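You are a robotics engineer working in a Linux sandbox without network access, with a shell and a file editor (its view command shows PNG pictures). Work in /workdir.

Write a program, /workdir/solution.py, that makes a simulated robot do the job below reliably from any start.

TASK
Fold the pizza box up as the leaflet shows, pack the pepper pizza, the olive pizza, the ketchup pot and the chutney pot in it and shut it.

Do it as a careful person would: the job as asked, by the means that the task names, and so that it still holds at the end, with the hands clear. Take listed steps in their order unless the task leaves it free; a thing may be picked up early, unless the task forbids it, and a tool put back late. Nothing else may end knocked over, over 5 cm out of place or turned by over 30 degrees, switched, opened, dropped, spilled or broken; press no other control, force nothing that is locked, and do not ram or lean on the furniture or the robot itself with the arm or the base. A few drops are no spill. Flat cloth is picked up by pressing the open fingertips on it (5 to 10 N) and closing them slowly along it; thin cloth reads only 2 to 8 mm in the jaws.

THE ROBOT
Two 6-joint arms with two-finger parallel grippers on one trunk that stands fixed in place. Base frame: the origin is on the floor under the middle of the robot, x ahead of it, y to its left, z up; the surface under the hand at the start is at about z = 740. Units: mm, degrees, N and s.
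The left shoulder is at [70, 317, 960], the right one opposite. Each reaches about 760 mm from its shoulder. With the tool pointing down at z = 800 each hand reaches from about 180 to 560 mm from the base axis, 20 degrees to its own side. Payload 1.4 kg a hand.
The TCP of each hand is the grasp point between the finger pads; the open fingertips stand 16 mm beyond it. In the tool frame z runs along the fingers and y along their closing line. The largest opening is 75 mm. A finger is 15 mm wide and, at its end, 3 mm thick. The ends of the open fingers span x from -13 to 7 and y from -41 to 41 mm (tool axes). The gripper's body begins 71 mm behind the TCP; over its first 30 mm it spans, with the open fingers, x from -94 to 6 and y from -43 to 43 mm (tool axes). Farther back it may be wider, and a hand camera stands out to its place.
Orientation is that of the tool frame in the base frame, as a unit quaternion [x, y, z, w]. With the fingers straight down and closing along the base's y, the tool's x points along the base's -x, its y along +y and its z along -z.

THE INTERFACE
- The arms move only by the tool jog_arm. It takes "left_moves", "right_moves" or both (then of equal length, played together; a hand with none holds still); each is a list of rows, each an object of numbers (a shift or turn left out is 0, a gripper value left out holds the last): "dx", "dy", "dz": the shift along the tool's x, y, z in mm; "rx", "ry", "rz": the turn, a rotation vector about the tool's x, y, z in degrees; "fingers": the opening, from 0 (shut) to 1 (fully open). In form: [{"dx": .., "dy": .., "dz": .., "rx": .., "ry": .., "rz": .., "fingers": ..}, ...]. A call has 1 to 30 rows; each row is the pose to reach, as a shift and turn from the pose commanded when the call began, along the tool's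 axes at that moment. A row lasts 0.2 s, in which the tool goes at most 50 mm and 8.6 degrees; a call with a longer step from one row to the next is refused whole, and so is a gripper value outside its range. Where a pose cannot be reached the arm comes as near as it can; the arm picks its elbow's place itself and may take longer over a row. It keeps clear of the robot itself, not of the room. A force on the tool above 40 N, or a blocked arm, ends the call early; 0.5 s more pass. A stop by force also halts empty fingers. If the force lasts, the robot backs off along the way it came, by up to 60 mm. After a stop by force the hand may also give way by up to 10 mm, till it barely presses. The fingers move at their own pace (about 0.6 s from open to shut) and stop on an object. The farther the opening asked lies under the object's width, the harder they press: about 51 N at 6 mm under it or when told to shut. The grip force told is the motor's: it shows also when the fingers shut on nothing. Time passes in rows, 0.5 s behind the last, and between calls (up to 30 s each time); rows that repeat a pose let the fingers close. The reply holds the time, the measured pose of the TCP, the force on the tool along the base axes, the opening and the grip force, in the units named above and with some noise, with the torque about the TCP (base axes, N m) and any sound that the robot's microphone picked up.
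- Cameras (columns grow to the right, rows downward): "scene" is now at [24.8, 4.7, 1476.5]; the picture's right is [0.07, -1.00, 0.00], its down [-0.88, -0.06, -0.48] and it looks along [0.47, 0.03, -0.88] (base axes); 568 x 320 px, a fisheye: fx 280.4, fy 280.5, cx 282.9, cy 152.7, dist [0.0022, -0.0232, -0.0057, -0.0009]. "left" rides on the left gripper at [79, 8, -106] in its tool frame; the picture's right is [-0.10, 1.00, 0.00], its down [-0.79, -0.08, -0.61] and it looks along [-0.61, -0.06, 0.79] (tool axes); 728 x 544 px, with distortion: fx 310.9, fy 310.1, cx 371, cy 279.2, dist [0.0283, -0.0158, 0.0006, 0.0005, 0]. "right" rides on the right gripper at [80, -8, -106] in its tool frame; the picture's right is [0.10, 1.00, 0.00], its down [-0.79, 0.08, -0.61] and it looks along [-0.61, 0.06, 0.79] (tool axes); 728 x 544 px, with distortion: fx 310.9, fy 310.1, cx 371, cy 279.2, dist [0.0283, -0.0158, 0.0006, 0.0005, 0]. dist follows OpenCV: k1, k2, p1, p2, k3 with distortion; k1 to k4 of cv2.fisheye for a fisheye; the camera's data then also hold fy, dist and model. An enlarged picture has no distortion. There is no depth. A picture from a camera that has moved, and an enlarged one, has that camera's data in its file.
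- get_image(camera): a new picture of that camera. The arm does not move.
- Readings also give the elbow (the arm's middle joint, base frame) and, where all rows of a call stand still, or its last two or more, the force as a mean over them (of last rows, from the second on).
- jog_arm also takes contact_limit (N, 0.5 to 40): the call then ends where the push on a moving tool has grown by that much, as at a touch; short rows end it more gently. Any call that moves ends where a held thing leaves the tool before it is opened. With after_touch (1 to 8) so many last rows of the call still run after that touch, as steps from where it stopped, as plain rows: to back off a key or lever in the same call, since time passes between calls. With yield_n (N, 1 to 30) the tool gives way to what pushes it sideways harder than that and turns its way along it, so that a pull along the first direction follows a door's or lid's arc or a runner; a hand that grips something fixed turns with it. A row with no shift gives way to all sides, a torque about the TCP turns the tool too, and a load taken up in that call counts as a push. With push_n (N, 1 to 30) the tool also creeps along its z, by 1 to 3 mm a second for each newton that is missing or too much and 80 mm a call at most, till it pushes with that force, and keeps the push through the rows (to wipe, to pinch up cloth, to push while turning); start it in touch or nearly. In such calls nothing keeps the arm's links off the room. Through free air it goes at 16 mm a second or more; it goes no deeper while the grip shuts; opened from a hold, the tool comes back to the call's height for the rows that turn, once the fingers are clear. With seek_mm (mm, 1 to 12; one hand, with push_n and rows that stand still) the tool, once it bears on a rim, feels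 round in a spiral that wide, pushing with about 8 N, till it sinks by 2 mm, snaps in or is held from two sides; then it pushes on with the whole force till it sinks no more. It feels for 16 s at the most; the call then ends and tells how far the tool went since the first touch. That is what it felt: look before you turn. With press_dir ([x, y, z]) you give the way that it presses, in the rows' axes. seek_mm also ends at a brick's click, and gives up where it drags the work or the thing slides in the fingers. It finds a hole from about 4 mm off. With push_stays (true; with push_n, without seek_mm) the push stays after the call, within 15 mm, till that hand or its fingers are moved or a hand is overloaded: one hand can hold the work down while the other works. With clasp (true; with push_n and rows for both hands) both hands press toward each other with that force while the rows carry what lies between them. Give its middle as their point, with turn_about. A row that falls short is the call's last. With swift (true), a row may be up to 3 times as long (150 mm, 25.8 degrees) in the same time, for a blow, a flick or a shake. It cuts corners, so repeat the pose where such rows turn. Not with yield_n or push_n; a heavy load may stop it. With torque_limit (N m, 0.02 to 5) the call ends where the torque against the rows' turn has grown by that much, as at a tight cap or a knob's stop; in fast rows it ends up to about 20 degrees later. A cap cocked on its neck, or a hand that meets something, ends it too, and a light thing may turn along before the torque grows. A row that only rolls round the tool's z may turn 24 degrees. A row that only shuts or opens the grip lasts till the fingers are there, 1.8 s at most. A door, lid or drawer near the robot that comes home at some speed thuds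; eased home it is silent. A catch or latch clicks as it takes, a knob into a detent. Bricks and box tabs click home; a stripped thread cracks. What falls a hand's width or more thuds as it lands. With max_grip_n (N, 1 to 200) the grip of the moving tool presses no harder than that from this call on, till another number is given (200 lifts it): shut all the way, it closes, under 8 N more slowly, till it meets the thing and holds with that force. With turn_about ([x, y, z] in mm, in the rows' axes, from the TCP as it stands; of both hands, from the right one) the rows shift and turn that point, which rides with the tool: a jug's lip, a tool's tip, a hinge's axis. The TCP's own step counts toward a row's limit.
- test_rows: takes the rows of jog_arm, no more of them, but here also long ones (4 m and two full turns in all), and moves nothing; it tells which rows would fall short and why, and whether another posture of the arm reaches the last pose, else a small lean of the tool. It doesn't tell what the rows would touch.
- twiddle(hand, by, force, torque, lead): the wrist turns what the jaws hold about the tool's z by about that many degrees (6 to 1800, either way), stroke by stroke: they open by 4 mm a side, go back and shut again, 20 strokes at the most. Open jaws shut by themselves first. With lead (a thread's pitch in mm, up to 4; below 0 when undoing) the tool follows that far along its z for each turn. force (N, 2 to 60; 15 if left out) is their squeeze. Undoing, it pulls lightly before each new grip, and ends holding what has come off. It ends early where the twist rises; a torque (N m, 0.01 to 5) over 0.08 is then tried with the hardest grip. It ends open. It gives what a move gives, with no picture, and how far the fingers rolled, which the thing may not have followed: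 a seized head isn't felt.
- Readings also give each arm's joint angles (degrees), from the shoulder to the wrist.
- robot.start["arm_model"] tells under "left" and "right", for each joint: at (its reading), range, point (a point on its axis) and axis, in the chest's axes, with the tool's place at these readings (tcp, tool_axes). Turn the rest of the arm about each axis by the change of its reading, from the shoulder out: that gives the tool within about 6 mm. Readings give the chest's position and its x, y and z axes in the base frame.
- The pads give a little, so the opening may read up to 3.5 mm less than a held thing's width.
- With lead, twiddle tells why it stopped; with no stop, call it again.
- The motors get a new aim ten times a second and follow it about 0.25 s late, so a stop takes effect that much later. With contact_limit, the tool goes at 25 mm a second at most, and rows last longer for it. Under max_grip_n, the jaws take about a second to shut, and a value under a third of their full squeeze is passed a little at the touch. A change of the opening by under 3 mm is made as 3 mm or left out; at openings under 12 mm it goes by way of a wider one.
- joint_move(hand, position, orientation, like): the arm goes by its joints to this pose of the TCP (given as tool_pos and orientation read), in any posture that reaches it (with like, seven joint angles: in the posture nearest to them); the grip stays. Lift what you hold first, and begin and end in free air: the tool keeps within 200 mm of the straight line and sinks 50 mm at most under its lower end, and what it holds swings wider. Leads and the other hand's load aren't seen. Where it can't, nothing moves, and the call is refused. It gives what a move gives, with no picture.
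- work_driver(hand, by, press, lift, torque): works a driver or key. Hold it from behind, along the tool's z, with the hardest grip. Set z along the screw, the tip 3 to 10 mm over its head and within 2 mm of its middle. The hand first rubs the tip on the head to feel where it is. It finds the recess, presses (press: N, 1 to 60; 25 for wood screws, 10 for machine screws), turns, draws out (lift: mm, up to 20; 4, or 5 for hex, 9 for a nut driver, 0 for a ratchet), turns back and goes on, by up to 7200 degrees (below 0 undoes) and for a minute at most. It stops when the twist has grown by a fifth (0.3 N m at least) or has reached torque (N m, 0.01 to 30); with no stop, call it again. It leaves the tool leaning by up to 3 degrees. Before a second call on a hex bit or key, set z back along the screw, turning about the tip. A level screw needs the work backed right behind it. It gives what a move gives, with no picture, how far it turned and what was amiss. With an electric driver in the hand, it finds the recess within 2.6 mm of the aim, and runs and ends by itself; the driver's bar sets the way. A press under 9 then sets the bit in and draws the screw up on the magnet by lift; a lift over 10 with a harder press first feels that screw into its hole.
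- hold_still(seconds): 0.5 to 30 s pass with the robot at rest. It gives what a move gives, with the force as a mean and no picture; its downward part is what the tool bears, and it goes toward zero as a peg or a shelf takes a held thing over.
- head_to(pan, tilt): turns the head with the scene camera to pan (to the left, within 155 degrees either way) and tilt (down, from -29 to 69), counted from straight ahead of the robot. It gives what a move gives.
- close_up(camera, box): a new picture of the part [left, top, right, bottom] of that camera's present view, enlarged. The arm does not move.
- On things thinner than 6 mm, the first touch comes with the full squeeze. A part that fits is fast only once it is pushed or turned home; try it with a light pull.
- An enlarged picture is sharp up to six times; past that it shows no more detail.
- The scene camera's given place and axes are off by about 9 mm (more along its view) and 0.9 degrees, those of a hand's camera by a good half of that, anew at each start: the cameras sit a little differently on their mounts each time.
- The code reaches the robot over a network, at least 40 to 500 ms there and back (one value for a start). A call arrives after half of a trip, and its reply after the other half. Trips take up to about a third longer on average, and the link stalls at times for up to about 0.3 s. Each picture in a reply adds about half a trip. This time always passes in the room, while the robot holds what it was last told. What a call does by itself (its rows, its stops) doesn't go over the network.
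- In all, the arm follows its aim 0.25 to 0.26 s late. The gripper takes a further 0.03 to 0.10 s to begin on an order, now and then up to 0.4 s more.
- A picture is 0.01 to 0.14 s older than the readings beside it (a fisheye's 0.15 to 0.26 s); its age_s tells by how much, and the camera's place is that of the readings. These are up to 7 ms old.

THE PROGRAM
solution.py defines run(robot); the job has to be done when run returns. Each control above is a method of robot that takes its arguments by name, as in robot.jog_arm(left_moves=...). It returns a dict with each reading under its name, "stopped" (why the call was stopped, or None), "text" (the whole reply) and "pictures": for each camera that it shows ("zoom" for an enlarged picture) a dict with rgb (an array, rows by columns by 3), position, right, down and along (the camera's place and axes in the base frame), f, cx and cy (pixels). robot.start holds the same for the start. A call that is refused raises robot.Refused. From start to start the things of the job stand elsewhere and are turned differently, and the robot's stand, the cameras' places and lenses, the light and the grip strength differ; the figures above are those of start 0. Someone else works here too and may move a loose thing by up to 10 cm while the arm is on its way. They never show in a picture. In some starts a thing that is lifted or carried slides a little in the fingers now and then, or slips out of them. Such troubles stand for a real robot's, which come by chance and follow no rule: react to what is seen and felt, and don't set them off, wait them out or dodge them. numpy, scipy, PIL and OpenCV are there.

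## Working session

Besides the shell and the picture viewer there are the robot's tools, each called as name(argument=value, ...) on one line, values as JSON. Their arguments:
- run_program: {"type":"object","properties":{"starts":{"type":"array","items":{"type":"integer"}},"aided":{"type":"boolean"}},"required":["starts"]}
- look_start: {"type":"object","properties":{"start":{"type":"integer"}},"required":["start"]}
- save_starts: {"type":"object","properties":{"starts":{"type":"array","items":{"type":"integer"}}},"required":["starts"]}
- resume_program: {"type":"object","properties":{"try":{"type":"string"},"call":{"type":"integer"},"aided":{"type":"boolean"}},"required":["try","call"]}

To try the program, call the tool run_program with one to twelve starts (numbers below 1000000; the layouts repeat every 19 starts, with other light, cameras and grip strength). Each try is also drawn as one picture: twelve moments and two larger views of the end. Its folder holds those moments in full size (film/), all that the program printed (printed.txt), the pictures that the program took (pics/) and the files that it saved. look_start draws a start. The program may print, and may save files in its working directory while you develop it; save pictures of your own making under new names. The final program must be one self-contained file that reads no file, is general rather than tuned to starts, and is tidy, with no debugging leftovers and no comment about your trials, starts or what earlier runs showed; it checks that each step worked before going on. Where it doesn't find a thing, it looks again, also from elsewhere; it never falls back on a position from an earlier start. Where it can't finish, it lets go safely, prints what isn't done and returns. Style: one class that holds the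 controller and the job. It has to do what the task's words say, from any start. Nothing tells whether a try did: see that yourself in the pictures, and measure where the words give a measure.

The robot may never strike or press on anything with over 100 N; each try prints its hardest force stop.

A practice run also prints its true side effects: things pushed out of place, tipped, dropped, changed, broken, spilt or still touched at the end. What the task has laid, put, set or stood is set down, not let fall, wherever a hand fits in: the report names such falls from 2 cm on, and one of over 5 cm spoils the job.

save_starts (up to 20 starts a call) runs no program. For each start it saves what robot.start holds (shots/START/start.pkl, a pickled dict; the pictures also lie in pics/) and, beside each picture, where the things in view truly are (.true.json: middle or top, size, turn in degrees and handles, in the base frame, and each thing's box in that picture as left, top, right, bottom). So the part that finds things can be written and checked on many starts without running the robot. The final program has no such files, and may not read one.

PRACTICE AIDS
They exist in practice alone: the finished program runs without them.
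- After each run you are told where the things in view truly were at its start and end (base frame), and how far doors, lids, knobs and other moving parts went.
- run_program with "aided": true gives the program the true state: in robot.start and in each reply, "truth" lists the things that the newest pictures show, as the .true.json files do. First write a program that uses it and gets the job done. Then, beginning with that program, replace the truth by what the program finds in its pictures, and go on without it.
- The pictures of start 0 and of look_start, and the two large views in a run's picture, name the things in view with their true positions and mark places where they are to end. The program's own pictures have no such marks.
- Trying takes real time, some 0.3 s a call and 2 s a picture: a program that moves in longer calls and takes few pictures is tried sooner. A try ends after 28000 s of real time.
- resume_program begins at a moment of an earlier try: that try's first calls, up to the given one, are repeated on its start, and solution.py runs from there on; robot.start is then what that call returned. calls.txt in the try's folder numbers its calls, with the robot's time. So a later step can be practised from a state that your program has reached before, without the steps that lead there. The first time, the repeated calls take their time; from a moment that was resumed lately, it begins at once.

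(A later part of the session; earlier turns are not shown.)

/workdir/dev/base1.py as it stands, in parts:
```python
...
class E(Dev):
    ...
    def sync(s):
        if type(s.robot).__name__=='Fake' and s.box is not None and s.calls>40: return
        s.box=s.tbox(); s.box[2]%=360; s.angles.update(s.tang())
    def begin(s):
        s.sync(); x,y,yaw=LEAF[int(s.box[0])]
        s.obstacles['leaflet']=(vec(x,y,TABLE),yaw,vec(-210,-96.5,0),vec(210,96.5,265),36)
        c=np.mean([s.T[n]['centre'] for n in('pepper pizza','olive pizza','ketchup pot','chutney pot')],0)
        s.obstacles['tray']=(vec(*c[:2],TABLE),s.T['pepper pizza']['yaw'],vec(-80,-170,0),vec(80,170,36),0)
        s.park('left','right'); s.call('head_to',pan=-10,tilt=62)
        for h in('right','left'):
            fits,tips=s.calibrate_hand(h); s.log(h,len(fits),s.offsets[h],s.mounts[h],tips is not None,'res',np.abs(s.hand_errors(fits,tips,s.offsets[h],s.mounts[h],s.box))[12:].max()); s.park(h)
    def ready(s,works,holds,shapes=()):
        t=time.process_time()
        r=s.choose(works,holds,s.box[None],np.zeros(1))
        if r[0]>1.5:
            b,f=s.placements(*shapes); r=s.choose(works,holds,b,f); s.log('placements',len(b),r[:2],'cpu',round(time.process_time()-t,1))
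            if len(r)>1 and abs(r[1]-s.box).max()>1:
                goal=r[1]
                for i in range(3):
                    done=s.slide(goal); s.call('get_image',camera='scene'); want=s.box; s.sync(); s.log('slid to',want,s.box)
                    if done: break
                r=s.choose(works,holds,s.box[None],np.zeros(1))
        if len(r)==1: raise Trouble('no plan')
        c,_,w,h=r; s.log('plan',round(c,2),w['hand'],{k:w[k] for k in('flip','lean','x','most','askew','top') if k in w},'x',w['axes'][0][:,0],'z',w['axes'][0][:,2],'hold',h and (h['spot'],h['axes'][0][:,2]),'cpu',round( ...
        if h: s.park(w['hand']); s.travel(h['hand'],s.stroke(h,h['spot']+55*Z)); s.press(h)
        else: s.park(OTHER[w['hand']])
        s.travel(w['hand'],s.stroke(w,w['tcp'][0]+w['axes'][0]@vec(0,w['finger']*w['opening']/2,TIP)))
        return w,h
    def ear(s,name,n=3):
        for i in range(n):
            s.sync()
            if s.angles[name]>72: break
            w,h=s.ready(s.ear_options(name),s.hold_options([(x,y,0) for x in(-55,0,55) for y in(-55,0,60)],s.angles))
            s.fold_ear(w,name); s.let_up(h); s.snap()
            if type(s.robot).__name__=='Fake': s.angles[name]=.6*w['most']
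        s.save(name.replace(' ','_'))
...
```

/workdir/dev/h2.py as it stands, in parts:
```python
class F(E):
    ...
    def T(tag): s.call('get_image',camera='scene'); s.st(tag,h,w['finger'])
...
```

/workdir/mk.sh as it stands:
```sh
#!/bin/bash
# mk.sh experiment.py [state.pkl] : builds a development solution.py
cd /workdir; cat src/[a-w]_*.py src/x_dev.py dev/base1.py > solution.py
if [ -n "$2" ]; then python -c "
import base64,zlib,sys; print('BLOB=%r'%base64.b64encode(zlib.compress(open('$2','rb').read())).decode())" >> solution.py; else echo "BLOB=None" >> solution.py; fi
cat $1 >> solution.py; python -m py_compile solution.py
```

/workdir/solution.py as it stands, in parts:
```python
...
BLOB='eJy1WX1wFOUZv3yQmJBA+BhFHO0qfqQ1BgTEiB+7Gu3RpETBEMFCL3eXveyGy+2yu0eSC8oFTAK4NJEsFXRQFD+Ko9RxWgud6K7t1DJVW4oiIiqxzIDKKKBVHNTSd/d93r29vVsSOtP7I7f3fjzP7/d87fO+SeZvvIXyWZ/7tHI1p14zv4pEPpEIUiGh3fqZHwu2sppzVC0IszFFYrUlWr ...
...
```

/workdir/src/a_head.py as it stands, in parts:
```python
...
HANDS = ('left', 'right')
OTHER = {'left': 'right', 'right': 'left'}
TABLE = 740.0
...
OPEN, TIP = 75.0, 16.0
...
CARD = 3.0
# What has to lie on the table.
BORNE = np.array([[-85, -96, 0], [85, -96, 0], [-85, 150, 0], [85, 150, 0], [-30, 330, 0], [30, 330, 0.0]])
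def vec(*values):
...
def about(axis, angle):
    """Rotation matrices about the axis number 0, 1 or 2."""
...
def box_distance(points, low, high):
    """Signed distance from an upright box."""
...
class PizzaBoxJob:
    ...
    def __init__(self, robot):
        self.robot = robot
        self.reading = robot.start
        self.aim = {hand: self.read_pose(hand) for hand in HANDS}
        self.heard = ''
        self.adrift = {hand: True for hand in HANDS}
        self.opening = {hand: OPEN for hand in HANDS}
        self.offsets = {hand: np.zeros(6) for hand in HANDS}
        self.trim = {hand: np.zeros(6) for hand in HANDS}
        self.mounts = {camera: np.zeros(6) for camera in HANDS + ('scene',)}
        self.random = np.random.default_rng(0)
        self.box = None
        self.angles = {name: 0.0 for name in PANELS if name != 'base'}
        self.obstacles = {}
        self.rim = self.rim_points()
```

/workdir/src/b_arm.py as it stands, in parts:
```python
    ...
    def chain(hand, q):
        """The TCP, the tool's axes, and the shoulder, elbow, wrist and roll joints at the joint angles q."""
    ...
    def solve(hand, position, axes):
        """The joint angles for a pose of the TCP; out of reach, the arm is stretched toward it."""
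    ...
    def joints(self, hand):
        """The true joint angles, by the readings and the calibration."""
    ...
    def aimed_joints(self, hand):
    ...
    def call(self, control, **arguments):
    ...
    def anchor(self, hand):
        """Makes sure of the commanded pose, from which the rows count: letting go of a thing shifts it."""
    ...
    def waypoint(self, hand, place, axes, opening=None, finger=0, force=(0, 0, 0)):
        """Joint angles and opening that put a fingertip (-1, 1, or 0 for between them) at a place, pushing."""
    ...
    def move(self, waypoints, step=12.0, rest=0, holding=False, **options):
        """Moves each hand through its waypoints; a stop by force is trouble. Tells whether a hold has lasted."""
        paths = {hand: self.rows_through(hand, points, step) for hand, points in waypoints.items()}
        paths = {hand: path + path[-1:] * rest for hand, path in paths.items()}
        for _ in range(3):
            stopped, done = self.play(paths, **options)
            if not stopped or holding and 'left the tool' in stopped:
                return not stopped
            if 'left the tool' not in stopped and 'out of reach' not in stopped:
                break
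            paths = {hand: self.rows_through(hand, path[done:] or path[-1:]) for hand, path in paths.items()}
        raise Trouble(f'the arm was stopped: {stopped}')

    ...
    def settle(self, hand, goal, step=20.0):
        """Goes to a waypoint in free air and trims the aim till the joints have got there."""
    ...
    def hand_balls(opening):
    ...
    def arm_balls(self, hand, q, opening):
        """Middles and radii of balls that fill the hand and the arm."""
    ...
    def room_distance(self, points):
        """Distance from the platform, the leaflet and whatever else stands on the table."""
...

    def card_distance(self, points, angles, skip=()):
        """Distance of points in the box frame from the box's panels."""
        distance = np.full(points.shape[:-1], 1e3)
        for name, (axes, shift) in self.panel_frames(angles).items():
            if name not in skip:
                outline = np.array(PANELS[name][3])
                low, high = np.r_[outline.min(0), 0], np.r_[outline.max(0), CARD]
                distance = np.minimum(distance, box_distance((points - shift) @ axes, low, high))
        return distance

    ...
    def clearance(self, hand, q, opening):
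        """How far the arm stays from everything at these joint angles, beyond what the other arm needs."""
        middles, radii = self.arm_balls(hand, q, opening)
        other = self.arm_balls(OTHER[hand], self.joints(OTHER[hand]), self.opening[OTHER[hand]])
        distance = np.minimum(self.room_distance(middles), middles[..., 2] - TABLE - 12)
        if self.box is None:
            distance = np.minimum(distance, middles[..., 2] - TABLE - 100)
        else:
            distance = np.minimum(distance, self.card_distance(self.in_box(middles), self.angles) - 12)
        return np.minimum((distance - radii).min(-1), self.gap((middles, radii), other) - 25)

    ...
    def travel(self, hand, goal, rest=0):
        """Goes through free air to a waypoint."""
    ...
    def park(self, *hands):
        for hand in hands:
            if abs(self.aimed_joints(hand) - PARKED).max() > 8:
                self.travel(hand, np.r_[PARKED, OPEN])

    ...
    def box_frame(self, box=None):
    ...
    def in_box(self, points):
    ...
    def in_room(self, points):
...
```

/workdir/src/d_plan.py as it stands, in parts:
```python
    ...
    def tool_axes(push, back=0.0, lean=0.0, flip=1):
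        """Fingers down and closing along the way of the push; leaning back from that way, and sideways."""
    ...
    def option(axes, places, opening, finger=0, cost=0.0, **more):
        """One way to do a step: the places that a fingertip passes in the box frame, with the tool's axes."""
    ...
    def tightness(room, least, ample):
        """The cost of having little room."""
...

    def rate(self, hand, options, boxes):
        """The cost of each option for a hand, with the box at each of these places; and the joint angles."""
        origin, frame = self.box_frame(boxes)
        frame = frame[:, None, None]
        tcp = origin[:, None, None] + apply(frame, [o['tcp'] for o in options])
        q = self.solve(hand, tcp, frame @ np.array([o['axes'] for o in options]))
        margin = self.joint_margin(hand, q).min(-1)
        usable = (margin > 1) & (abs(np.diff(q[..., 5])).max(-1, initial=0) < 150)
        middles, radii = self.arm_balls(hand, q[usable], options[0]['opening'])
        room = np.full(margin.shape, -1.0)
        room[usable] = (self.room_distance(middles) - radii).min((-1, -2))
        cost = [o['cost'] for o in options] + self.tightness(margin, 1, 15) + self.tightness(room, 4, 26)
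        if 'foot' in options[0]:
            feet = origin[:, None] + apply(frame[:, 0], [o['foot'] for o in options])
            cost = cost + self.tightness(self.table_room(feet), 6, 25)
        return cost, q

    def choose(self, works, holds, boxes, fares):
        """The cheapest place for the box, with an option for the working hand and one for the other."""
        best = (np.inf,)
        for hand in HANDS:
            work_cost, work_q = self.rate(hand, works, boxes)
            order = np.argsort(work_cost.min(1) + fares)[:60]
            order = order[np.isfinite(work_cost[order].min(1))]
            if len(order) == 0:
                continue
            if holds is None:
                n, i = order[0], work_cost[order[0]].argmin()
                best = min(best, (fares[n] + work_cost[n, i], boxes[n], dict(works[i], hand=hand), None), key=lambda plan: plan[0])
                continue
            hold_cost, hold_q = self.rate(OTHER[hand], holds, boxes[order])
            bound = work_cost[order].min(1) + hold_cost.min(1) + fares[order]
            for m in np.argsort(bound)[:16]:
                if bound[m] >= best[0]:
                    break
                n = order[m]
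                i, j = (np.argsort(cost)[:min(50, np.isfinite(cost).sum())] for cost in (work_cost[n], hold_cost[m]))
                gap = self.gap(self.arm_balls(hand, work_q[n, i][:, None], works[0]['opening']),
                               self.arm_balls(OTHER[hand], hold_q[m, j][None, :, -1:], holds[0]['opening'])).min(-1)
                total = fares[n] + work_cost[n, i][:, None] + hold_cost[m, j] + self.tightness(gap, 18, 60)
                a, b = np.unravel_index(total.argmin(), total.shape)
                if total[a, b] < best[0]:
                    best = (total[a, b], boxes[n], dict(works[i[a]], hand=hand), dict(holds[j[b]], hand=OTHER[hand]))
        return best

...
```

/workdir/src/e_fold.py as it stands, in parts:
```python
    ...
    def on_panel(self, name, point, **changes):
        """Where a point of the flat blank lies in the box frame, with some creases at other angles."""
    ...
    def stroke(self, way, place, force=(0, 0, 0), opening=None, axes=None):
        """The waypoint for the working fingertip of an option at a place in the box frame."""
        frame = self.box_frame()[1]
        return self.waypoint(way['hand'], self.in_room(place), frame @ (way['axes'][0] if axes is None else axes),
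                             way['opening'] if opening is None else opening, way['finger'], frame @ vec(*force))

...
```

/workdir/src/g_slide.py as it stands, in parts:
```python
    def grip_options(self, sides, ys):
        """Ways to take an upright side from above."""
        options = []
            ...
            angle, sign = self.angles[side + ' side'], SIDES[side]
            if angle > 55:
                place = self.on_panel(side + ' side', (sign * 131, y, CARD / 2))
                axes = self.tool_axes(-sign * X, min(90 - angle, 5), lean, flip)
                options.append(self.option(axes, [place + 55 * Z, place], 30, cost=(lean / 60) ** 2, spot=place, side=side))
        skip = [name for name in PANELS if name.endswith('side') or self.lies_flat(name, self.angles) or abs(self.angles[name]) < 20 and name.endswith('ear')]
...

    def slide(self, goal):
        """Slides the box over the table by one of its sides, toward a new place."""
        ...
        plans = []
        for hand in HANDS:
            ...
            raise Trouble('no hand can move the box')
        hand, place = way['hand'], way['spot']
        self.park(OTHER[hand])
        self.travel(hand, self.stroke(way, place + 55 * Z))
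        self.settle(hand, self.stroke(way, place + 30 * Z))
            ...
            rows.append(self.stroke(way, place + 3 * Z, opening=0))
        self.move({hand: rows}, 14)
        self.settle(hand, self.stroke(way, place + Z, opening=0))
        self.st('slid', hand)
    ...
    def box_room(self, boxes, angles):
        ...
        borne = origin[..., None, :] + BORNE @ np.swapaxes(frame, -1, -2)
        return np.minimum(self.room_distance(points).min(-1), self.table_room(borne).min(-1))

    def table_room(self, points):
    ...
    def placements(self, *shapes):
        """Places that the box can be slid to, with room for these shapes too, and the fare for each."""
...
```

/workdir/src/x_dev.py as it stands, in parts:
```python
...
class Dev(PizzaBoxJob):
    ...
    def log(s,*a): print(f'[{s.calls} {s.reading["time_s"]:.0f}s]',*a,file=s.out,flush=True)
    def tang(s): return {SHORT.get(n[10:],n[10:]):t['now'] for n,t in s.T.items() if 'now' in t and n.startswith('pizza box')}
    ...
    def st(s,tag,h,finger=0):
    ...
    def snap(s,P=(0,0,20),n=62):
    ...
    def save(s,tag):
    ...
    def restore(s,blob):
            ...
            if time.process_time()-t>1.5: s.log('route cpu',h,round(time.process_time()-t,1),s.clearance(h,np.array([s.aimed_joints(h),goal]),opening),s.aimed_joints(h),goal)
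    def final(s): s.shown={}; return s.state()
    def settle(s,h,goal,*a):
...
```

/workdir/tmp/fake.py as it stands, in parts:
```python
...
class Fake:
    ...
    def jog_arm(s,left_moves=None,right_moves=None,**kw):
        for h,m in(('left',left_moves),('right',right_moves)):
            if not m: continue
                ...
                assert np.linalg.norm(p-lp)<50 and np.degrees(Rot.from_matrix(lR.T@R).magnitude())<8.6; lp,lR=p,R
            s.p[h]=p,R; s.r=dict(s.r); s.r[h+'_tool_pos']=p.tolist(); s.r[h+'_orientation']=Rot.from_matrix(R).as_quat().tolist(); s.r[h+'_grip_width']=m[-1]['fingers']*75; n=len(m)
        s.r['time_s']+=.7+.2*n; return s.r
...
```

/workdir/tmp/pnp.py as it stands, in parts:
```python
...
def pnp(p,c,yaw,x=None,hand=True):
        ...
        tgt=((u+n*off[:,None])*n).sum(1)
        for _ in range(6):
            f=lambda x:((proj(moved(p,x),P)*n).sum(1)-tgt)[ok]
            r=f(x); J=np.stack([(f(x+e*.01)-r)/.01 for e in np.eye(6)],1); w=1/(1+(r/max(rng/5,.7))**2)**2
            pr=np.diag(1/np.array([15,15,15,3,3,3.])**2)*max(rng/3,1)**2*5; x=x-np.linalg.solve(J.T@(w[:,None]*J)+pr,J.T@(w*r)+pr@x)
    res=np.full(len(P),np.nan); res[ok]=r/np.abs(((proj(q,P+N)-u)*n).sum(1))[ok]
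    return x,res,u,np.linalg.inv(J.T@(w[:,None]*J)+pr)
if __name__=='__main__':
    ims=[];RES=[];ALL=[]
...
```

View /workdir/tmp/a.png

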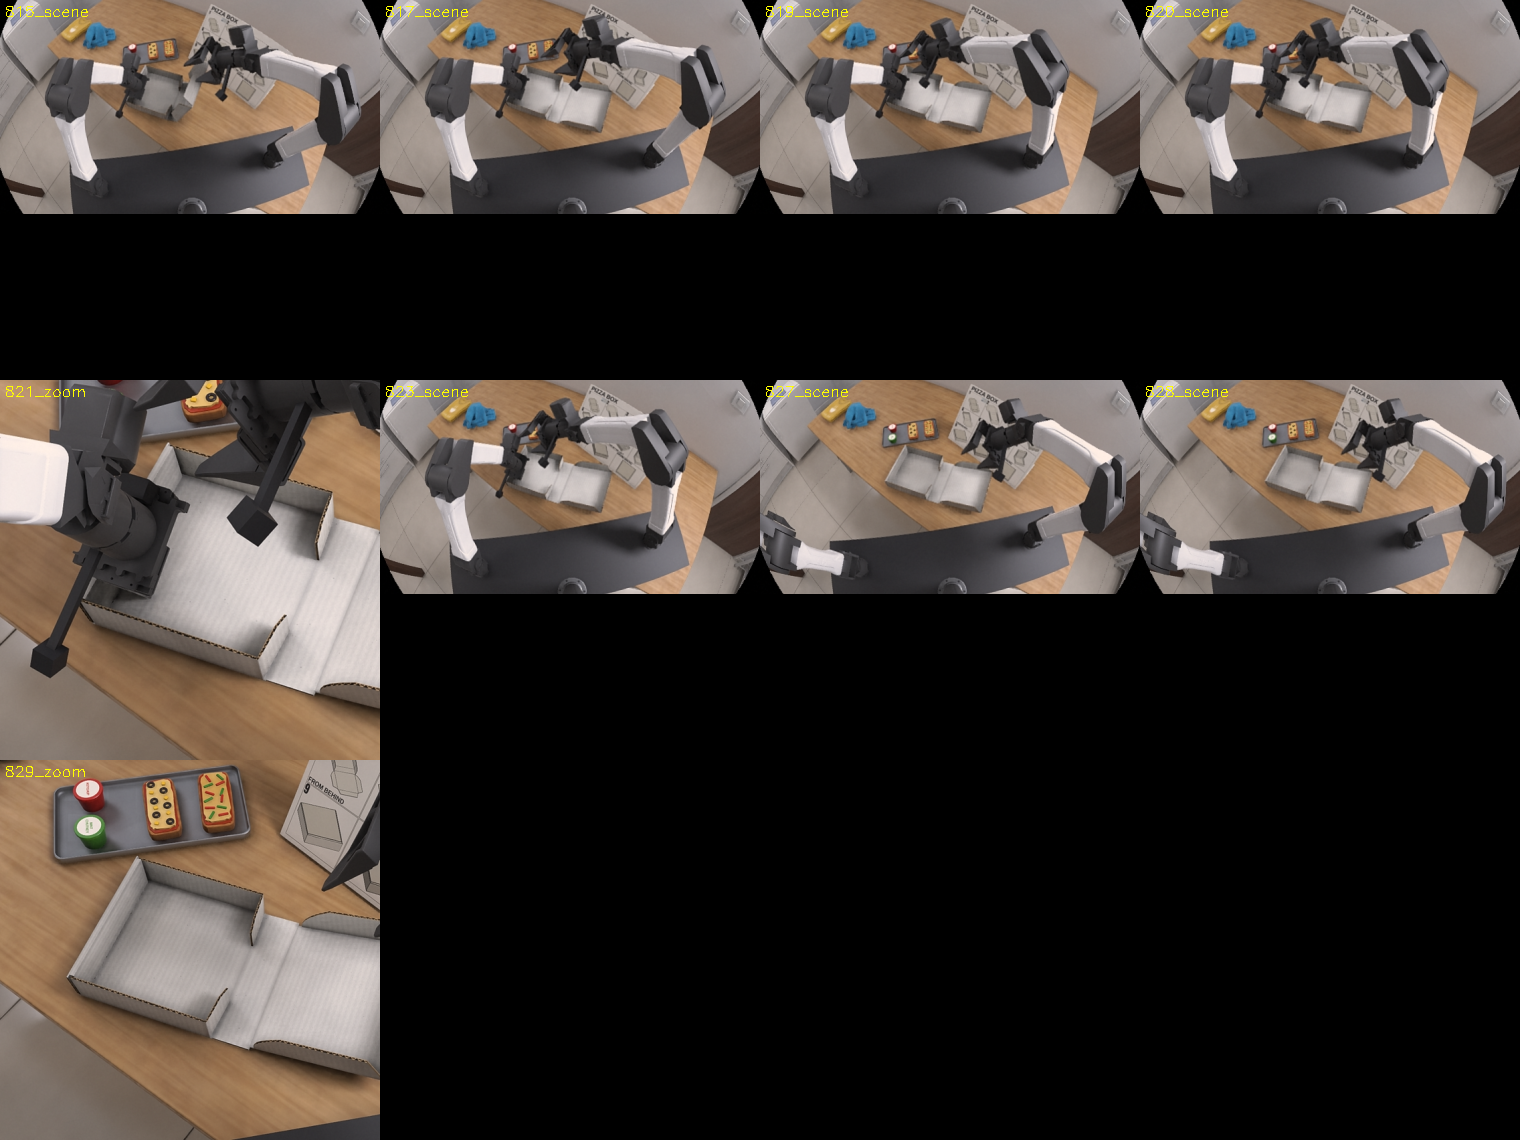

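```bash
cd /workdir
python - <<'E'
s=open('src/a_head.py').read()
s=s.replace("""# What has to lie on the table.""","""# What goes into the box, and where; the tray that it comes on.
PLACES = {'pepper pizza': (-30, 42), 'olive pizza': (-30, -34), 'ketchup pot': (60, 42), 'chutney pot': (60, -34)}
SIZES = {'pizza': (114, 52, 22), 'pot': (46, 46, 32), 'tray': (150, 300, 14)}
FLOOR = 4.0
# What has to lie on the table.""")
s=s.replace("        self.obstacles = {}\n","        self.obstacles = {}\n        self.things = {}\n")
open('src/a_head.py','w').write(s)

s=open('src/b_arm.py').read()
s=s.replace('''    def card_distance(self''','''    def things_distance(self, points, skip=(), things=None):
        """Distance from the tray, the pizzas and the pots."""
        distance = np.full(points.shape[:-1], 1e3)
        for name, pose in (things or self.things).items():
            if name not in skip:
                size = vec(*SIZES[name.split()[-1]])
                origin, frame = self.box_frame(pose)
                local = (points - origin) @ frame
                if name.endswith('pot'):
                    local[..., 0], local[..., 1] = np.hypot(local[..., 0], local[..., 1]), 0
                distance = np.minimum(distance, box_distance(local, size * [-0.5, -0.5, 0], size * [0.5, 0.5, 1] + FLOOR * Z * (name != 'tray')))
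        return distance

    def card_distance(self''')
s=s.replace("distance = np.minimum(self.room_distance(middles), middles[..., 2] - TABLE - 12)","distance = np.minimum(self.room_distance(middles), np.minimum(self.things_distance(middles), middles[..., 2] - TABLE) - 12)")
open('src/b_arm.py','w').write(s)

s=open('src/d_plan.py').read()
s=s.replace("def rate(self, hand, options, boxes):","def rate(self, hand, options, boxes, avoid=None):")
s=s.replace("""        room[usable] = (self.room_distance(middles) - radii).min((-1, -2))
""","""        avoid = self.loose_things() if avoid is None else avoid
        near = self.things_distance(middles, [name for name in self.things if name not in avoid]) + 8
        room[usable] = (np.minimum(self.room_distance(middles), near) - radii).min((-1, -2))
""")
s=s.replace("def choose(self, works, holds, boxes, fares):","def choose(self, works, holds, boxes, fares, hands=HANDS):").replace("        for hand in HANDS:\n            work_cost","        for hand in hands:\n            work_cost")
open('src/d_plan.py','w').write(s)

s=open('src/e_fold.py').read()
s=s.replace("""        frame = self.box_frame()[1]
        return self.waypoint(way['hand'], self.in_room(place), frame""","""        origin, frame = self.box_frame(way.get('frame'))
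        return self.waypoint(way['hand'], origin + frame @ place, frame""")
s=s.replace("at a place in the box frame.\"\"\"\n        origin","at a place in the box frame, or in the option's own.\"\"\"\n        origin")
open('src/e_fold.py','w').write(s)

s=open('src/g_slide.py').read()
s=s.replace("return np.minimum(self.room_distance(points).min(-1), self.table_room(borne).min(-1))","""near = self.things_distance(points, [name for name in self.things if name not in self.loose_things()])
        return np.minimum(np.minimum(self.room_distance(points), near).min(-1), self.table_room(borne).min(-1))""")
s=s.replace("""        hand, place = way['hand'], way['spot']
""","""        hand, place = way['hand'], way['spot']
        packed = {name: self.relative(pose, self.box) for name, pose in self.things.items() if name not in self.loose_things()}
""")
s=s.replace("""        self.move({hand: rows}, 14)
""","""        self.things.update({name: self.absolute(pose, self.box) for name, pose in packed.items()})
        self.move({hand: rows}, 14)
""")
s=s.replace("""            if angle > 55:
                place = self.on_panel(side + ' side', (sign * 131, y, CARD / 2))
""","""            place = self.on_panel(side + ' side', (sign * 131, y, CARD / 2))
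            if angle > 55 and self.things_distance(self.in_room(place - sign * 18 * X)) > 4:
""")
open('src/g_slide.py','w').write(s)

s=open('dev/base1.py').read()
s=s.replace("""s.angles.update(s.tang())
""","""s.angles.update(s.tang()); s.obstacles.pop('tray',0)
        for n in PLACES: s.things[n]=vec(*s.T[n]['centre'][:2],s.T[n]['yaw'])
        if 'tray' not in s.things: s.things['tray']=s.absolute(vec(0,-18,-2),s.things['olive pizza'])
        if 'serving tray' in s.T: s.things['tray']=vec(*s.T['serving tray']['centre'][:2],s.T['serving tray']['yaw'])
""")
s=s.replace("""        c=np.mean([s.T[n]['centre'] for n in('pepper pizza','olive pizza','ketchup pot','chutney pot')],0)
        s.obstacles['tray']=(vec(*c[:2],TABLE),s.T['pepper pizza']['yaw'],vec(-80,-170,0),vec(80,170,36),0)
""","")
s=s.replace("""                goal=r[1]
                for i in range(3):
                    done=s.slide(goal); s.call('get_image',camera='scene'); want=s.box; s.sync(); s.log('slid to',want,s.box)
                    if done: break
""","""                s.shift_box(r[1])
""")
s=s.replace("    def ear(s,","""    def shift_box(s,goal):
        for i in range(3):
            done=s.slide(goal); s.call('get_image',camera='scene'); want=s.box; s.sync(); s.log('slid to',want,s.box)
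            if done: break
    def ear(s,""")
open('dev/base1.py','w').write(s)
E
cat > src/h_pack.py <<'E'

    # ---------------------------------------------------------------- packing

    @staticmethod
    def relative(pose, frame):
        """A pose on the table (x, y, turn), seen from another."""
        return np.r_[(pose[:2] - frame[:2]) @ about(2, frame[2])[:2, :2], pose[2] - frame[2]]

    @staticmethod
    def absolute(pose, frame):
        return np.r_[frame[:2] + about(2, frame[2])[:2, :2] @ pose[:2], frame[2] + pose[2]]

    def loose_things(self):
        """The things that aren't in the box."""
        return [name for name, pose in self.things.items() if name == 'tray' or abs(self.relative(pose, self.box)[:2]).max() > 90]

    def grasp_options(self, name):
        """Ways to hold a pizza or a pot, in its own frame."""
        middle, depth, opening, step = (18, 7, 70, 180) if name.endswith('pizza') else (29, 12, 66, 30)
        options = []
        for roll, lean in itertools.product(range(0, 360, step), range(-30, 31, 10)):
            axes = about(2, roll) @ self.tool_axes(Y, 0, lean)
            place = middle * Z + axes @ vec(2, 0, depth)
            options.append(self.option(axes, [place + 70 * Z, place], opening, cost=(lean / 35) ** 2, spot=place, lean=lean))
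        return options

    def rim_options(self):
        """Ways to hold the tray by its rim, in its own frame."""
        spots = [(sign * 73, y, -sign * X) for sign in (1, -1) for y in (-115, -37, 61)]
        spots += [(x, sign * 148, -sign * Y) for sign in (1, -1) for x in (-45, 0, 45)]
        things = {name: self.relative(pose, self.things['tray']) for name, pose in self.things.items()}
        balls, options = self.hand_balls(26), []
        for (x, y, inward), back, lean, flip in itertools.product(spots, (0, 18), (-32, -16, 0, 16, 32), (1, -1)):
            place, axes = vec(x, y, 6 + abs(lean) / 12), self.tool_axes(inward, back, lean, flip)
            middles = place + (balls[:, :3] - TIP * Z) @ axes.T + TABLE * Z
            room = (self.things_distance(middles, ['tray'], things) - balls[:, 3]).min()
            if room > 0:
                cost = (lean / 60) ** 2 + back / 40 + self.tightness(room, 0, 10) / 3
                options.append(self.option(axes, [place + 55 * Z, place], 26, cost=cost, spot=place))
        return options

    def tray_outline(self, trays):
        x, y = np.meshgrid(np.linspace(-75, 75, 5), np.linspace(-150, 150, 9))
        origin, frame = self.box_frame(trays)
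        return origin[..., None, :] + np.c_[x.ravel(), y.ravel(), np.full(x.size, 2)] @ np.swapaxes(frame, -1, -2)

    def plan_packing(self, names):
        """Where the box and the tray have to stand for one hand to reach both, and how it holds the tray."""
        tray = self.things['tray']
        steps = np.arange(-240, 241, 30.0)
        moves = np.array(list(itertools.product(steps, steps, (-25, 0, 25))))
        moves = moves[np.argsort(np.hypot(moves[:, 0], moves[:, 1]) + abs(moves[:, 2]))[:500]]
        for share in (1, 0.6, 0.3):
            outline = self.tray_outline(tray + share * moves)
            room = np.minimum(self.room_distance(outline), self.table_room(outline) + 30).min(-1)
            moves = moves[room >= min(room[0] - 2 + 10 * share, 12)]
        boxes, fares = self.placements()
        slots = [self.option(about(2, roll) @ self.tool_axes(Y, 0, lean), [(*place, z) for place in PLACES.values() for z in (12, 90)], 70, cost=(lean / 35) ** 2)
                 for roll in (0, 180) for lean in (-10, 0, 10)]
        rims, plans = self.rim_options(), []
        for hand in HANDS:
            tray_cost = moves.any(1) * 2.5 + np.hypot(moves[:, 0], moves[:, 1]) / 120 + abs(moves[:, 2]) / 50
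            for name in names:
                pose = self.relative(self.things[name], tray)
                carried = (abs(pose[:2]) < [75, 150]).all()
                poses = np.array([self.absolute(pose, tray + carried * move) for move in moves])
                tray_cost = tray_cost + self.rate(hand, self.grasp_options(name)[::1 if name.endswith('pizza') else 2], poses, ())[0].min(1)
            rim_cost, q = self.rate(hand, rims, tray + moves, ())
            rim_cost = np.where(abs(q[:, :, 1, 5] - q[0, :, 1, 5]) < 90, np.maximum(rim_cost, rim_cost[0]), np.inf)
            tray_cost[1:] += rim_cost[1:].min(1)
            box_cost = self.rate(hand, slots, boxes)[0].min(1) + fares
            chosen = np.argsort(box_cost)[:150]
            origin, frame = self.box_frame(boxes[chosen])
            for m in np.argsort(tray_cost)[:40]:
                outline = self.tray_outline(tray + vec(0.5, 1)[:, None] * moves[m]).reshape(-1, 3)
                room = self.card_distance((outline - origin[:, None]) @ frame, self.angles).min(1) if m else np.full(len(chosen), 99)
                total = tray_cost[m] + box_cost[chosen] + self.tightness(room, 12, 35)
                plans.append((total.min(), boxes[chosen[total.argmin()]], tray + moves[m], dict(rims[rim_cost[m].argmin()], hand=hand)))
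        return min(plans, key=lambda plan: plan[0])

    def draw_tray(self, way, goal):
        """Slides the tray by its rim."""
        hand, place, start = way['hand'], way['spot'], self.things['tray']

        def hold(tray, opening, height=0.0):
            return self.stroke(dict(way, frame=tray), place + height * Z, opening=opening)

        self.park(OTHER[hand])
        self.travel(hand, hold(start, 26, 55))
        self.settle(hand, hold(start, 26, 18))
        self.move({hand: [hold(start, 26), hold(start, 0)]}, 6, rest=4, max_grip_n=40)
        self.st('rim', hand)
        held = self.reading[hand + '_grip_width'] > 0.8
        if held:
            self.move({hand: [hold(tray, 0, 1) for tray in np.linspace(start, goal, 16)]}, 8, rest=2)
            for name, pose in self.things.items():
                if (abs(self.relative(pose, start)[:2]) < [75, 150]).all():
                    self.things[name] = self.absolute(self.relative(pose, start), goal)
        end = self.things['tray']
        self.move({hand: [hold(end, 18, 1)] * 3 + [hold(end, 18, 55)]}, 15)
        return held

    def snugness(self, hand, q, opening, skip):
        """The cost of how near the hand comes to the card and to other things."""
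        middles, radii = self.arm_balls(hand, q, opening)
        distance = np.minimum(self.things_distance(middles, skip), self.card_distance(self.in_box(middles), self.angles, ['base']))
        return self.tightness((distance - radii).min((-1, -2)), -1, 8) / 2

    def plan_carry(self, name):
        """The grasp for a thing, and its pose in the box."""
        options = self.grasp_options(name)
        turns = (0, 180) if name.endswith('pizza') else range(0, 360, 30)
        poses = np.array([self.things[name]] + [self.absolute(vec(*PLACES[name], angle), self.box) for angle in turns])
        plans = []
        for hand in HANDS:
            cost, q = self.rate(hand, options, poses, ())
            cost[0] += self.snugness(hand, q[0], options[0]['opening'], [name, 'tray'])
            cost[1:] += self.snugness(hand, q[1:], options[0]['opening'] - 10, [name])
            total = cost[0] + cost[1:] + abs(q[1:, :, 0, 5] - q[0, :, 0, 5]) / 300
            slot, best = np.unravel_index(total.argmin(), total.shape)
            plans.append((total[slot, best], dict(options[best], hand=hand), poses[1 + slot]))
        return min(plans, key=lambda plan: plan[0])

    def carry(self, name, way, goal):
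        """Puts a thing into the box. Tells whether the hand kept it all the way."""
        hand, place, start = way['hand'], way['spot'], self.things[name]
        width = SIZES[name.split()[-1]][1]

        def hold(pose, opening, height=0.0):
            return self.stroke(dict(way, frame=pose), place + height * Z, opening=opening)

        def holding():
            return width - 12 < self.reading[hand + '_grip_width'] < width + 8

        self.park(OTHER[hand])
        self.travel(hand, hold(start, way['opening'], 70))
        self.settle(hand, hold(start, way['opening'], 30))
        self.move({hand: [hold(start, way['opening'])]}, 8)
        self.settle(hand, hold(start, way['opening']))
        self.move({hand: [hold(start, 0)]}, rest=12, max_grip_n=4 if name.endswith('pizza') else 7)
        self.st('grasp', hand)
        if not holding():
            self.move({hand: [hold(start, way['opening'])] * 3 + [hold(start, way['opening'], 70)]})
            return False
        ends = hold(start, 0, 68), hold(goal, 0, 68)
        between = np.linspace(*ends, 12)
        position, axes, _ = self.chain(hand, between[:, :6])
        level = axes[0] @ np.eye(3)
        rows = []
        for tcp, tool in zip(np.linspace(position[0], position[-1], 12), axes):
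            swing = np.degrees(np.arctan2(np.cross(level[:, 1], tool[:, 1])[2], level[:, 1] @ tool[:, 1]))
            rows.append(np.r_[self.solve(hand, tcp, about(2, swing) @ level), 0])
        kept = self.move({hand: rows}, 16, holding=True) and holding()
        if kept:
            self.settle(hand, hold(goal, 0, 40))
            kept = self.move({hand: [hold(goal, 0, -1)]}, 5, rest=2, holding=True) and holding()
        self.st('set', hand)
        here = np.r_[self.aimed_joints(hand), width + 10]
        self.move({hand: [here] * 4})
        self.anchor(hand)
        position, axes = self.pose(hand)
        self.move({hand: [np.r_[self.solve(hand, position + height * Z, axes), width + 10] for height in (15, 40, 70)]}, 15)
        if kept:
            self.things[name] = goal
        return kept
E
cat > dev/h3.py <<'E'
def run(robot):
    s=E(robot); s.restore(BLOB); s.sync()
    t=time.process_time(); c,box,tray,way=s.plan_packing(list(PLACES)); home=s.things['tray']; s.log('plan',c,box,tray,home,way['hand'],way['spot'],way['axes'][0][:,2],time.process_time()-t)
    if abs(box-s.box).max()>1: s.shift_box(box)
    def look(): s.call('get_image',camera='scene'); s.sync()
    if abs(tray-home).max()>1: s.log(s.draw_tray(way,tray)); s.park(*HANDS); look(); s.log(s.things); s.snap()
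    s.save('drawn')
    for n in PLACES:
        c,w,goal=s.plan_carry(n); s.log('plan',n,c,w['hand'],w['lean'],s.relative(goal,s.box))
        s.log(s.carry(n,w,goal)); s.park(*HANDS); look(); s.log(s.relative(s.things[n],s.box),s.T[n]['tilt'])
    s.snap()
    if abs(tray-home).max()>1: s.log(s.draw_tray(way,home)); s.park(*HANDS); look(); s.log(s.things['tray'])
    s.save('packed')
E
./mk.sh dev/h3.py runs/037_start8/state_right_wing.pkl; cd tmp; python fake.py 8 >/dev/null; cut -c1-200 fk/log.txt
```

```text
Traceback (most recent call last):
  File "/workdir/tmp/fake.py", line 36, in <module>
    sol.run(f); os.system('grep -E "plan" log.txt; tail -1 log.txt')
    ~~~~~~~^^^
  File "/workdir/solution.py", line 1316, in run
    t=time.process_time(); c,box,tray,way=s.plan_packing(list(PLACES)); home=s.things['tray']; s.log('plan',c,box,tray,home,way['hand'],way['spot'],way['axes'][0][:,2],time.process_time()-t)
                                          ~~~~~~~~~~~~~~^^^^^^^^^^^^^^
  File "/workdir/solution.py", line 1095, in plan_packing
    tray = self.things['tray']
           ~~~~~~~~~~~^^^^^^^^
KeyError: 'tray'
```

```bash
cd /workdir && python - <<'E'
s=open('dev/base1.py').read()
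s=s.replace("=='Fake' and s.box is not None and s.calls>40: return","=='Fake' and s.box is not None and s.calls>40 and s.things: return")
open('dev/base1.py','w').write(s)
s=open('tmp/fake.py').read()
s=s.replace("s.r[h+'_grip_width']=m[-1]['fingers']*75","s.r[h+'_grip_width']=m[-1]['fingers']*75 or (48 if s.g in(4,7) else 2.5)").replace("        for h,m in(('left'","        s.g=kw.get('max_grip_n',getattr(s,'g',0))\n        for h,m in(('left'")
open('tmp/fake.py','w').write(s)
E
./mk.sh dev/h3.py runs/037_start8/state_right_wing.pkl; cd tmp; python fake.py 8 >/dev/null; cut -c1-200 fk/log.txt
```

```text
[725 1321s] plan 7.325562762184868 [340. -15. 136.] [ 569.  181. -180.] [ 719.   91. -180.] left [  45.  -148.     8.7] [-0.5  0.  -0.8] 1.853012149
[734 1341s] slid l tip [100.9 -56.   32.6] F [ 0.3 -0.7  0. ] lag [-0.  -0.1  0.1] w 2.5 g 0.1  box[460.  75. 151.]
[736 1343s] slid to [340. -15. 136.] [340. -15. 136.]
[740 1352s] rim l tip [ -63.8 -414.7    8.7] F [ 0.3 -0.7  0. ] lag [ 0. -0. -0.] w 2.5 g 0.1  box[460.  75. 151.]
[743 1362s] True
[746 1365s] {'pepper pizza': array([570.,  77., 178.]), 'olive pizza': array([ 569.,  163., -178.]), 'ketchup pot': array([ 607.,  271., -180.]), 'chutney pot': array([ 531.,  271., -180.]), 'tray': a
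[748 1365s] SAVED drawn call 748
[748 1365s] plan pepper pizza 0.7291442208482852 left -20 [-30.  42.   0.]
[754 1378s] grasp l tip [-101.9 -226.3   10.7] F [ 0.3 -0.7  0. ] lag [0. 0. 0.] w 48 g 0.1  box[460.  75. 151.]
[757 1388s] set l tip [-30.5  42.    9.7] F [ 0.3 -0.7  0. ] lag [0. 0. 0.] w 48 g 0.1  box[460.  75. 151.]
[760 1391s] True
[762 1397s] [-30.  42.   0.] 0
[762 1397s] plan olive pizza 0.7285122531780628 left -20 [-30. -34.   0.]
[768 1409s] grasp l tip [ -41.4 -287.5   10.7] F [ 0.3 -0.7  0. ] lag [0. 0. 0.] w 48 g 0.1  box[460.  75. 151.]
[771 1419s] set l tip [-30.5 -34.    9.7] F [ 0.3 -0.7  0. ] lag [-0.  0.  0.] w 48 g 0.1  box[460.  75. 151.]
[774 1422s] True
[776 1427s] [-30. -34.   0.] 0
[776 1427s] plan ketchup pot 0.6919845462415435 left -20 [60. 42.  0.]
[782 1439s] grasp l tip [   4.4 -391.7   17. ] F [ 0.3 -0.7  0. ] lag [0. 0. 0.] w 48 g 0.1  box[460.  75. 151.]
[786 1452s] set l tip [58.1 43.1 16. ] F [ 0.3 -0.7  0. ] lag [-0.  0.  0.] w 48 g 0.1  box[460.  75. 151.]
[789 1455s] True
[791 1460s] [60. 42.  0.] 0
[791 1460s] plan chutney pot 0.11168285533663912 left 0 [ 60. -34. 330.]
[797 1470s] grasp l tip [  61.8 -336.5   17. ] F [ 0.3 -0.7  0. ] lag [0. 0. 0.] w 48 g 0.1  box[460.  75. 151.]
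[800 1481s] set l tip [ 62. -34.  16.] F [ 0.3 -0.7  0. ] lag [0. 0. 0.] w 48 g 0.1  box[460.  75. 151.]
[803 1484s] True
[805 1488s] [ 60. -34. 330.] 0
[811 1496s] rim l tip [ 106.6 -375.3    8.7] F [ 0.3 -0.7  0. ] lag [0. 0. 0.] w 2.5 g 0.1  box[460.  75. 151.]
[814 1506s] True
[817 1511s] [ 719.   91. -180.]
[817 1511s] SAVED packed call 817
```

resume_program(try="037_start8", call=725, aided=true)

```text
start 8: the program crashed; ended at 1378 s after 31 calls; force stops 0; side effects: none; picture: runs/042_start8/film.png
truly, at the start (base frame, mm): pizza box middle [340.0, -9.0, 741.0], turned 137.0 degrees; pepper pizza middle [720.0, -13.0, 755.0], turned 178.0 degrees; pizza box inside top [338.0, -10.0, 743.0], turned 137.0 degrees; olive pizza middle [719.0, 73.0, 755.0], turned -178.0 degrees; ketchup pot middle [757.0, 181.0, 760.0], turned -180.0 degrees; chutney pot middle [681.0, 181.0, 760.0], turned -180.0 degrees; pizza box back wall middle [256.0, -98.0, 741.0], turned to -0.0 degrees (shut 90.0, open 0.0); pizza box left back ear middle [349.0, -184.0, 741.0], turned to 0.0 degrees (shut 90.0, open 0.0); pizza box left side middle [432.0, -96.0, 741.0], turned to 0.0 degrees (shut 90.0, open 0.0); pizza box lid middle [177.0, -183.0, 741.0], turned to 0.0 degrees (shut 90.0, open 0.0); pizza box left lid wing middle [259.0, -265.0, 741.0], turned to 0.0 degrees (shut 90.0, open 0.0); pizza box right front ear middle [331.0, 167.0, 741.0], turned to -0.0 degrees (shut 90.0, open 0.0); pizza box right back ear middle [164.0, -11.0, 741.0], turned to 0.0 degrees (shut 90.0, open 0.0); pizza box right side middle [247.0, 77.0, 741.0], turned to 0.0 degrees (shut 90.0, open 0.0); pizza box right lid wing middle [89.0, -106.0, 741.0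], turned to 0.0 degrees (shut 90.0, open 0.0); box leaflet middle [530.0, -304.0, 873.0], turned -144.0 degrees
truly, at the end (base frame, mm): pizza box middle [346.0, -10.0, 742.0], turned 136.0 degrees; pepper pizza middle [720.0, -13.0, 755.0], turned 178.0 degrees; pizza box inside top [345.0, -12.0, 743.0], turned 136.0 degrees; olive pizza middle [719.0, 73.0, 755.0], turned -178.0 degrees; ketchup pot middle [757.0, 181.0, 760.0], turned -180.0 degrees; chutney pot middle [681.0, 181.0, 760.0], turned -180.0 degrees; pizza box left lid wing middle [248.0, -252.0, 761.0], turned to 85.5 degrees (shut 90.0, open 0.0); pizza box lid middle [180.0, -181.0, 741.0], turned to 0.0 degrees (shut 90.0, open 0.0)
truly, parts that move: pizza box back wall turns from 90 (shut) to 0 (open) degrees: -0 at the start, -0.1 to -0 on the way, -0 at the end; pizza box left back ear turns from 90 (shut) to 0 (open) degrees: 0 at the start, 0 to 85.8 on the way, 85.8 at the end; pizza box left side turns from 90 (shut) to 0 (open) degrees: 0 at the start, 0 to 91.4 on the way, 91.4 at the end; pizza box lid turns from 90 (shut) to 0 (open) degrees: 0 at the start, 0 to 0 on the way, 0 at the end; pizza box left lid wing turns from 90 (shut) to 0 (open) degrees: 0 at the start, 0 to 85.5 on the way, 85.5 at the end; pizza box right front ear turns from 90 (shut) to 0 (open) degrees: -0 at the start, -0 to 89.6 on the way, 89.6 at the end; pizza box right back ear turns from 90 (shut) to 0 (open) degrees: 0 at the start, 0 to 84.7 on the way, 84.7 at the end; pizza box right side turns from 90 (shut) to 0 (open) degrees: 0 at the start, 0 to 91.5 on the way, 91.4 at the end
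Traceback (most recent call last):
  File "solution.py", line 1323, in run
    s.log(s.carry(n,w,goal)); s.park(*HANDS); look(); s.log(s.relative(s.things[n],s.box),s.T[n]['tilt'])
          ~~~~~~~^^^^^^^^^^
  File "solution.py", line 1182, in carry
    self.travel(hand, hold(start, way['opening'], 70))
    ~~~~~~~~~~~^^^^^^^^^^^^^^^^^^^^^^^^^^^^^^^^^^^^^^^
  File "solution.py", line 430, in travel
    self.move({hand: [np.r_[q, goal[6]] for q in self.route(hand, goal[:6], goal[6])]}, 45, rest)
    ~~~~~~~~~^^^^^^^^^^^^^^^^^^^^^^^^^^^^^^^^^^^^^^^^^^^^^^^^^^^^^^^^^^^^^^^^^^^^^^^^^^^^^^^^^^^^
  File "solution.py", line 300, in move
    raise Trouble(f'the arm was stopped: {stopped}')
<run_path>.Trouble: the arm was stopped: left hand out of reach, approached as far as the arm can: row 2 (row 2: joint 4 at its end (1 is at the shoulder); short by 10.0 mm and 4.0 degrees)
```

```bash
cd /workdir && cut -c1-220 runs/042_start8/log.txt
```

```text
[725 1321s] plan 7.325562762184868 [340. -15. 136.] [ 569.  181. -180.] [ 719.   91. -180.] left [  45.  -148.     8.7] [-0.5  0.  -0.8] 1.6254845000000002
[737 1349s] slid l tip [100.2 -55.4  31.8] F [ 5.4 -1.1  2.4] lag [ 0.2 -0.5  0.1] w 2.4 g 24.6  box[346. -10. 136.]
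[739 1351s] slid to [340. -15. 136.] [346. -10. 136.]
[745 1361s] UNSETTLED left [-4.2 -3.1  3.3] q [ 6.2 71.  41.3 34.6 93.1  5.4] lack [ 0.   0.1  0.2  1.1  0.2 -0.1] trim [-0.  -0.1 -0.6 -0.2 -0.3  0.5] F [-5.1  1.1 -2.2]
[746 1364s] rim l tip [ -67.5 -410.8   17.4] F [11.9 10.1  1.2] lag [-0.3  0.  -0.2] w 0.0 g 1.7  box[346. -10. 136.]
[747 1366s] False
[750 1372s] {'pepper pizza': array([720., -13., 178.]), 'olive pizza': array([ 719.,   73., -178.]), 'ketchup pot': array([ 757.,  181., -180.]), 'chutney pot': array([ 681.,  181., -180.]), 'tray': array([ 719.,   91., 
[752 1372s] SAVED drawn call 752
[752 1372s] plan pepper pizza inf left -30 [-30.  42.   0.]
[754 1376s] KEY jog_arm left hand out of reach, approached as far as the arm can row 9 (row 9: joint 4 at its end (1 is at the shoulder); short by 18.0 mm and 8.0 degrees)
[755 1377s] KEY jog_arm left hand out of reach, approached as far as the arm can row 1 (row 1: joint 4 at its end (1 is at the shoulder); short by 6.0 mm and 2.0 degrees)
[756 1378s] KEY jog_arm left hand out of reach, approached as far as the arm can row 2 (row 2: joint 4 at its end (1 is at the shoulder); short by 10.0 mm and 4.0 degrees)
```

```bash
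cd /workdir && python - <<'E'
s=open('src/b_arm.py').read()
s=s.replace("""        for _ in range(3):
            lacking = goal[:6] - self.joints(hand)
            tips = [self.chain(hand, q) for q in (goal[:6], goal[:6] - lacking)]
            if np.linalg.norm(tips[0][0] - tips[1][0]) < 1.3 and abs(lacking).max() < 1:
                break
            self.trim[hand] = np.clip(self.trim[hand] + lacking, -3, 3)
""","""        for _ in range(6):
            lacking = goal[:6] - self.joints(hand)
            self.trace(hand, lacking, self.chain(hand, goal[:6])[0] - self.pose(hand)[0])
            if np.linalg.norm(self.chain(hand, goal[:6])[0] - self.pose(hand)[0]) < 1.5 and abs(lacking).max() < 1.2:
                break
            self.trim[hand] = np.clip(self.trim[hand] + 0.8 * lacking, -3, 3)
""")
open('src/b_arm.py','w').write(s)
s=open('src/x_dev.py').read()
s=s.replace("    def final(s)","    def trace(s,h,l,e): s.log('  lack',np.round(l,1),'trim',s.trim[h],'e',round(np.linalg.norm(e),1))\n    def final(s)")
open('src/x_dev.py','w').write(s)
s=open('src/h_pack.py').read()
s=s.replace("""        self.move({hand: [hold(start, 26), hold(start, 0)]}, 6, rest=4, max_grip_n=40)""","""        self.settle(hand, hold(start, 26), 6)
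        self.move({hand: [hold(start, 0)]}, rest=6, max_grip_n=40)""")
s=s.replace("""        self.move({hand: [hold(start, way['opening'])]}, 8)
        self.settle(hand, hold(start, way['opening']))""","""        self.settle(hand, hold(start, way['opening']), 8)""")
open('src/h_pack.py','w').write(s)
E
./mk.sh dev/h3.py runs/037_start8/state_right_wing.pkl
```

```text
(no output)
```

resume_program(try="037_start8", call=725, aided=true)

```text
start 8: the program ran to its end; ended at 1566 s after 129 calls; force stops 0; side effects: none; picture: runs/043_start8/film.png
truly, at the start (base frame, mm): pizza box middle [340.0, -9.0, 741.0], turned 137.0 degrees; pepper pizza middle [720.0, -13.0, 755.0], turned 178.0 degrees; pizza box inside top [338.0, -10.0, 743.0], turned 137.0 degrees; olive pizza middle [719.0, 73.0, 755.0], turned -178.0 degrees; ketchup pot middle [757.0, 181.0, 760.0], turned -180.0 degrees; chutney pot middle [681.0, 181.0, 760.0], turned -180.0 degrees; pizza box back wall middle [256.0, -98.0, 741.0], turned to -0.0 degrees (shut 90.0, open 0.0); pizza box left back ear middle [349.0, -184.0, 741.0], turned to 0.0 degrees (shut 90.0, open 0.0); pizza box left side middle [432.0, -96.0, 741.0], turned to 0.0 degrees (shut 90.0, open 0.0); pizza box lid middle [177.0, -183.0, 741.0], turned to 0.0 degrees (shut 90.0, open 0.0); pizza box left lid wing middle [259.0, -265.0, 741.0], turned to 0.0 degrees (shut 90.0, open 0.0); pizza box right front ear middle [331.0, 167.0, 741.0], turned to -0.0 degrees (shut 90.0, open 0.0); pizza box right back ear middle [164.0, -11.0, 741.0], turned to 0.0 degrees (shut 90.0, open 0.0); pizza box right side middle [247.0, 77.0, 741.0], turned to 0.0 degrees (shut 90.0, open 0.0); pizza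 box right lid wing middle [89.0, -106.0, 741.0], turned to 0.0 degrees (shut 90.0, open 0.0); box leaflet middle [530.0, -304.0, 873.0], turned -144.0 degrees
truly, at the end (base frame, mm): pizza box middle [347.0, -9.0, 741.0], turned 136.0 degrees; pepper pizza middle [336.0, -51.0, 754.0], turned 135.0 degrees; pizza box inside top [346.0, -10.0, 743.0], turned 136.0 degrees; olive pizza middle [392.0, 1.0, 754.0], turned 136.0 degrees; ketchup pot middle [276.0, 18.0, 759.0], turned 133.0 degrees; chutney pot middle [329.0, 60.0, 759.0], turned 102.0 degrees; pizza box left lid wing middle [249.0, -251.0, 761.0], turned to 85.5 degrees (shut 90.0, open 0.0); pizza box lid middle [181.0, -180.0, 742.0], turned to -0.0 degrees (shut 90.0, open 0.0)
truly, parts that move: pizza box back wall turns from 90 (shut) to 0 (open) degrees: -0 at the start, -0 to -0 on the way, 0 at the end; pizza box left back ear turns from 90 (shut) to 0 (open) degrees: 0 at the start, 0 to 85.8 on the way, 85.8 at the end; pizza box left side turns from 90 (shut) to 0 (open) degrees: 0 at the start, 0 to 91.4 on the way, 91.4 at the end; pizza box lid turns from 90 (shut) to 0 (open) degrees: 0 at the start, 0 to 0 on the way, -0 at the end; pizza box left lid wing turns from 90 (shut) to 0 (open) degrees: 0 at the start, 0 to 85.5 on the way, 85.5 at the end; pizza box right front ear turns from 90 (shut) to 0 (open) degrees: -0 at the start, -0 to 89.6 on the way, 89.6 at the end; pizza box right back ear turns from 90 (shut) to 0 (open) degrees: 0 at the start, 0 to 84.7 on the way, 84.7 at the end; pizza box right side turns from 90 (shut) to 0 (open) degrees: 0 at the start, 0 to 91.5 on the way, 91.5 at the end
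```

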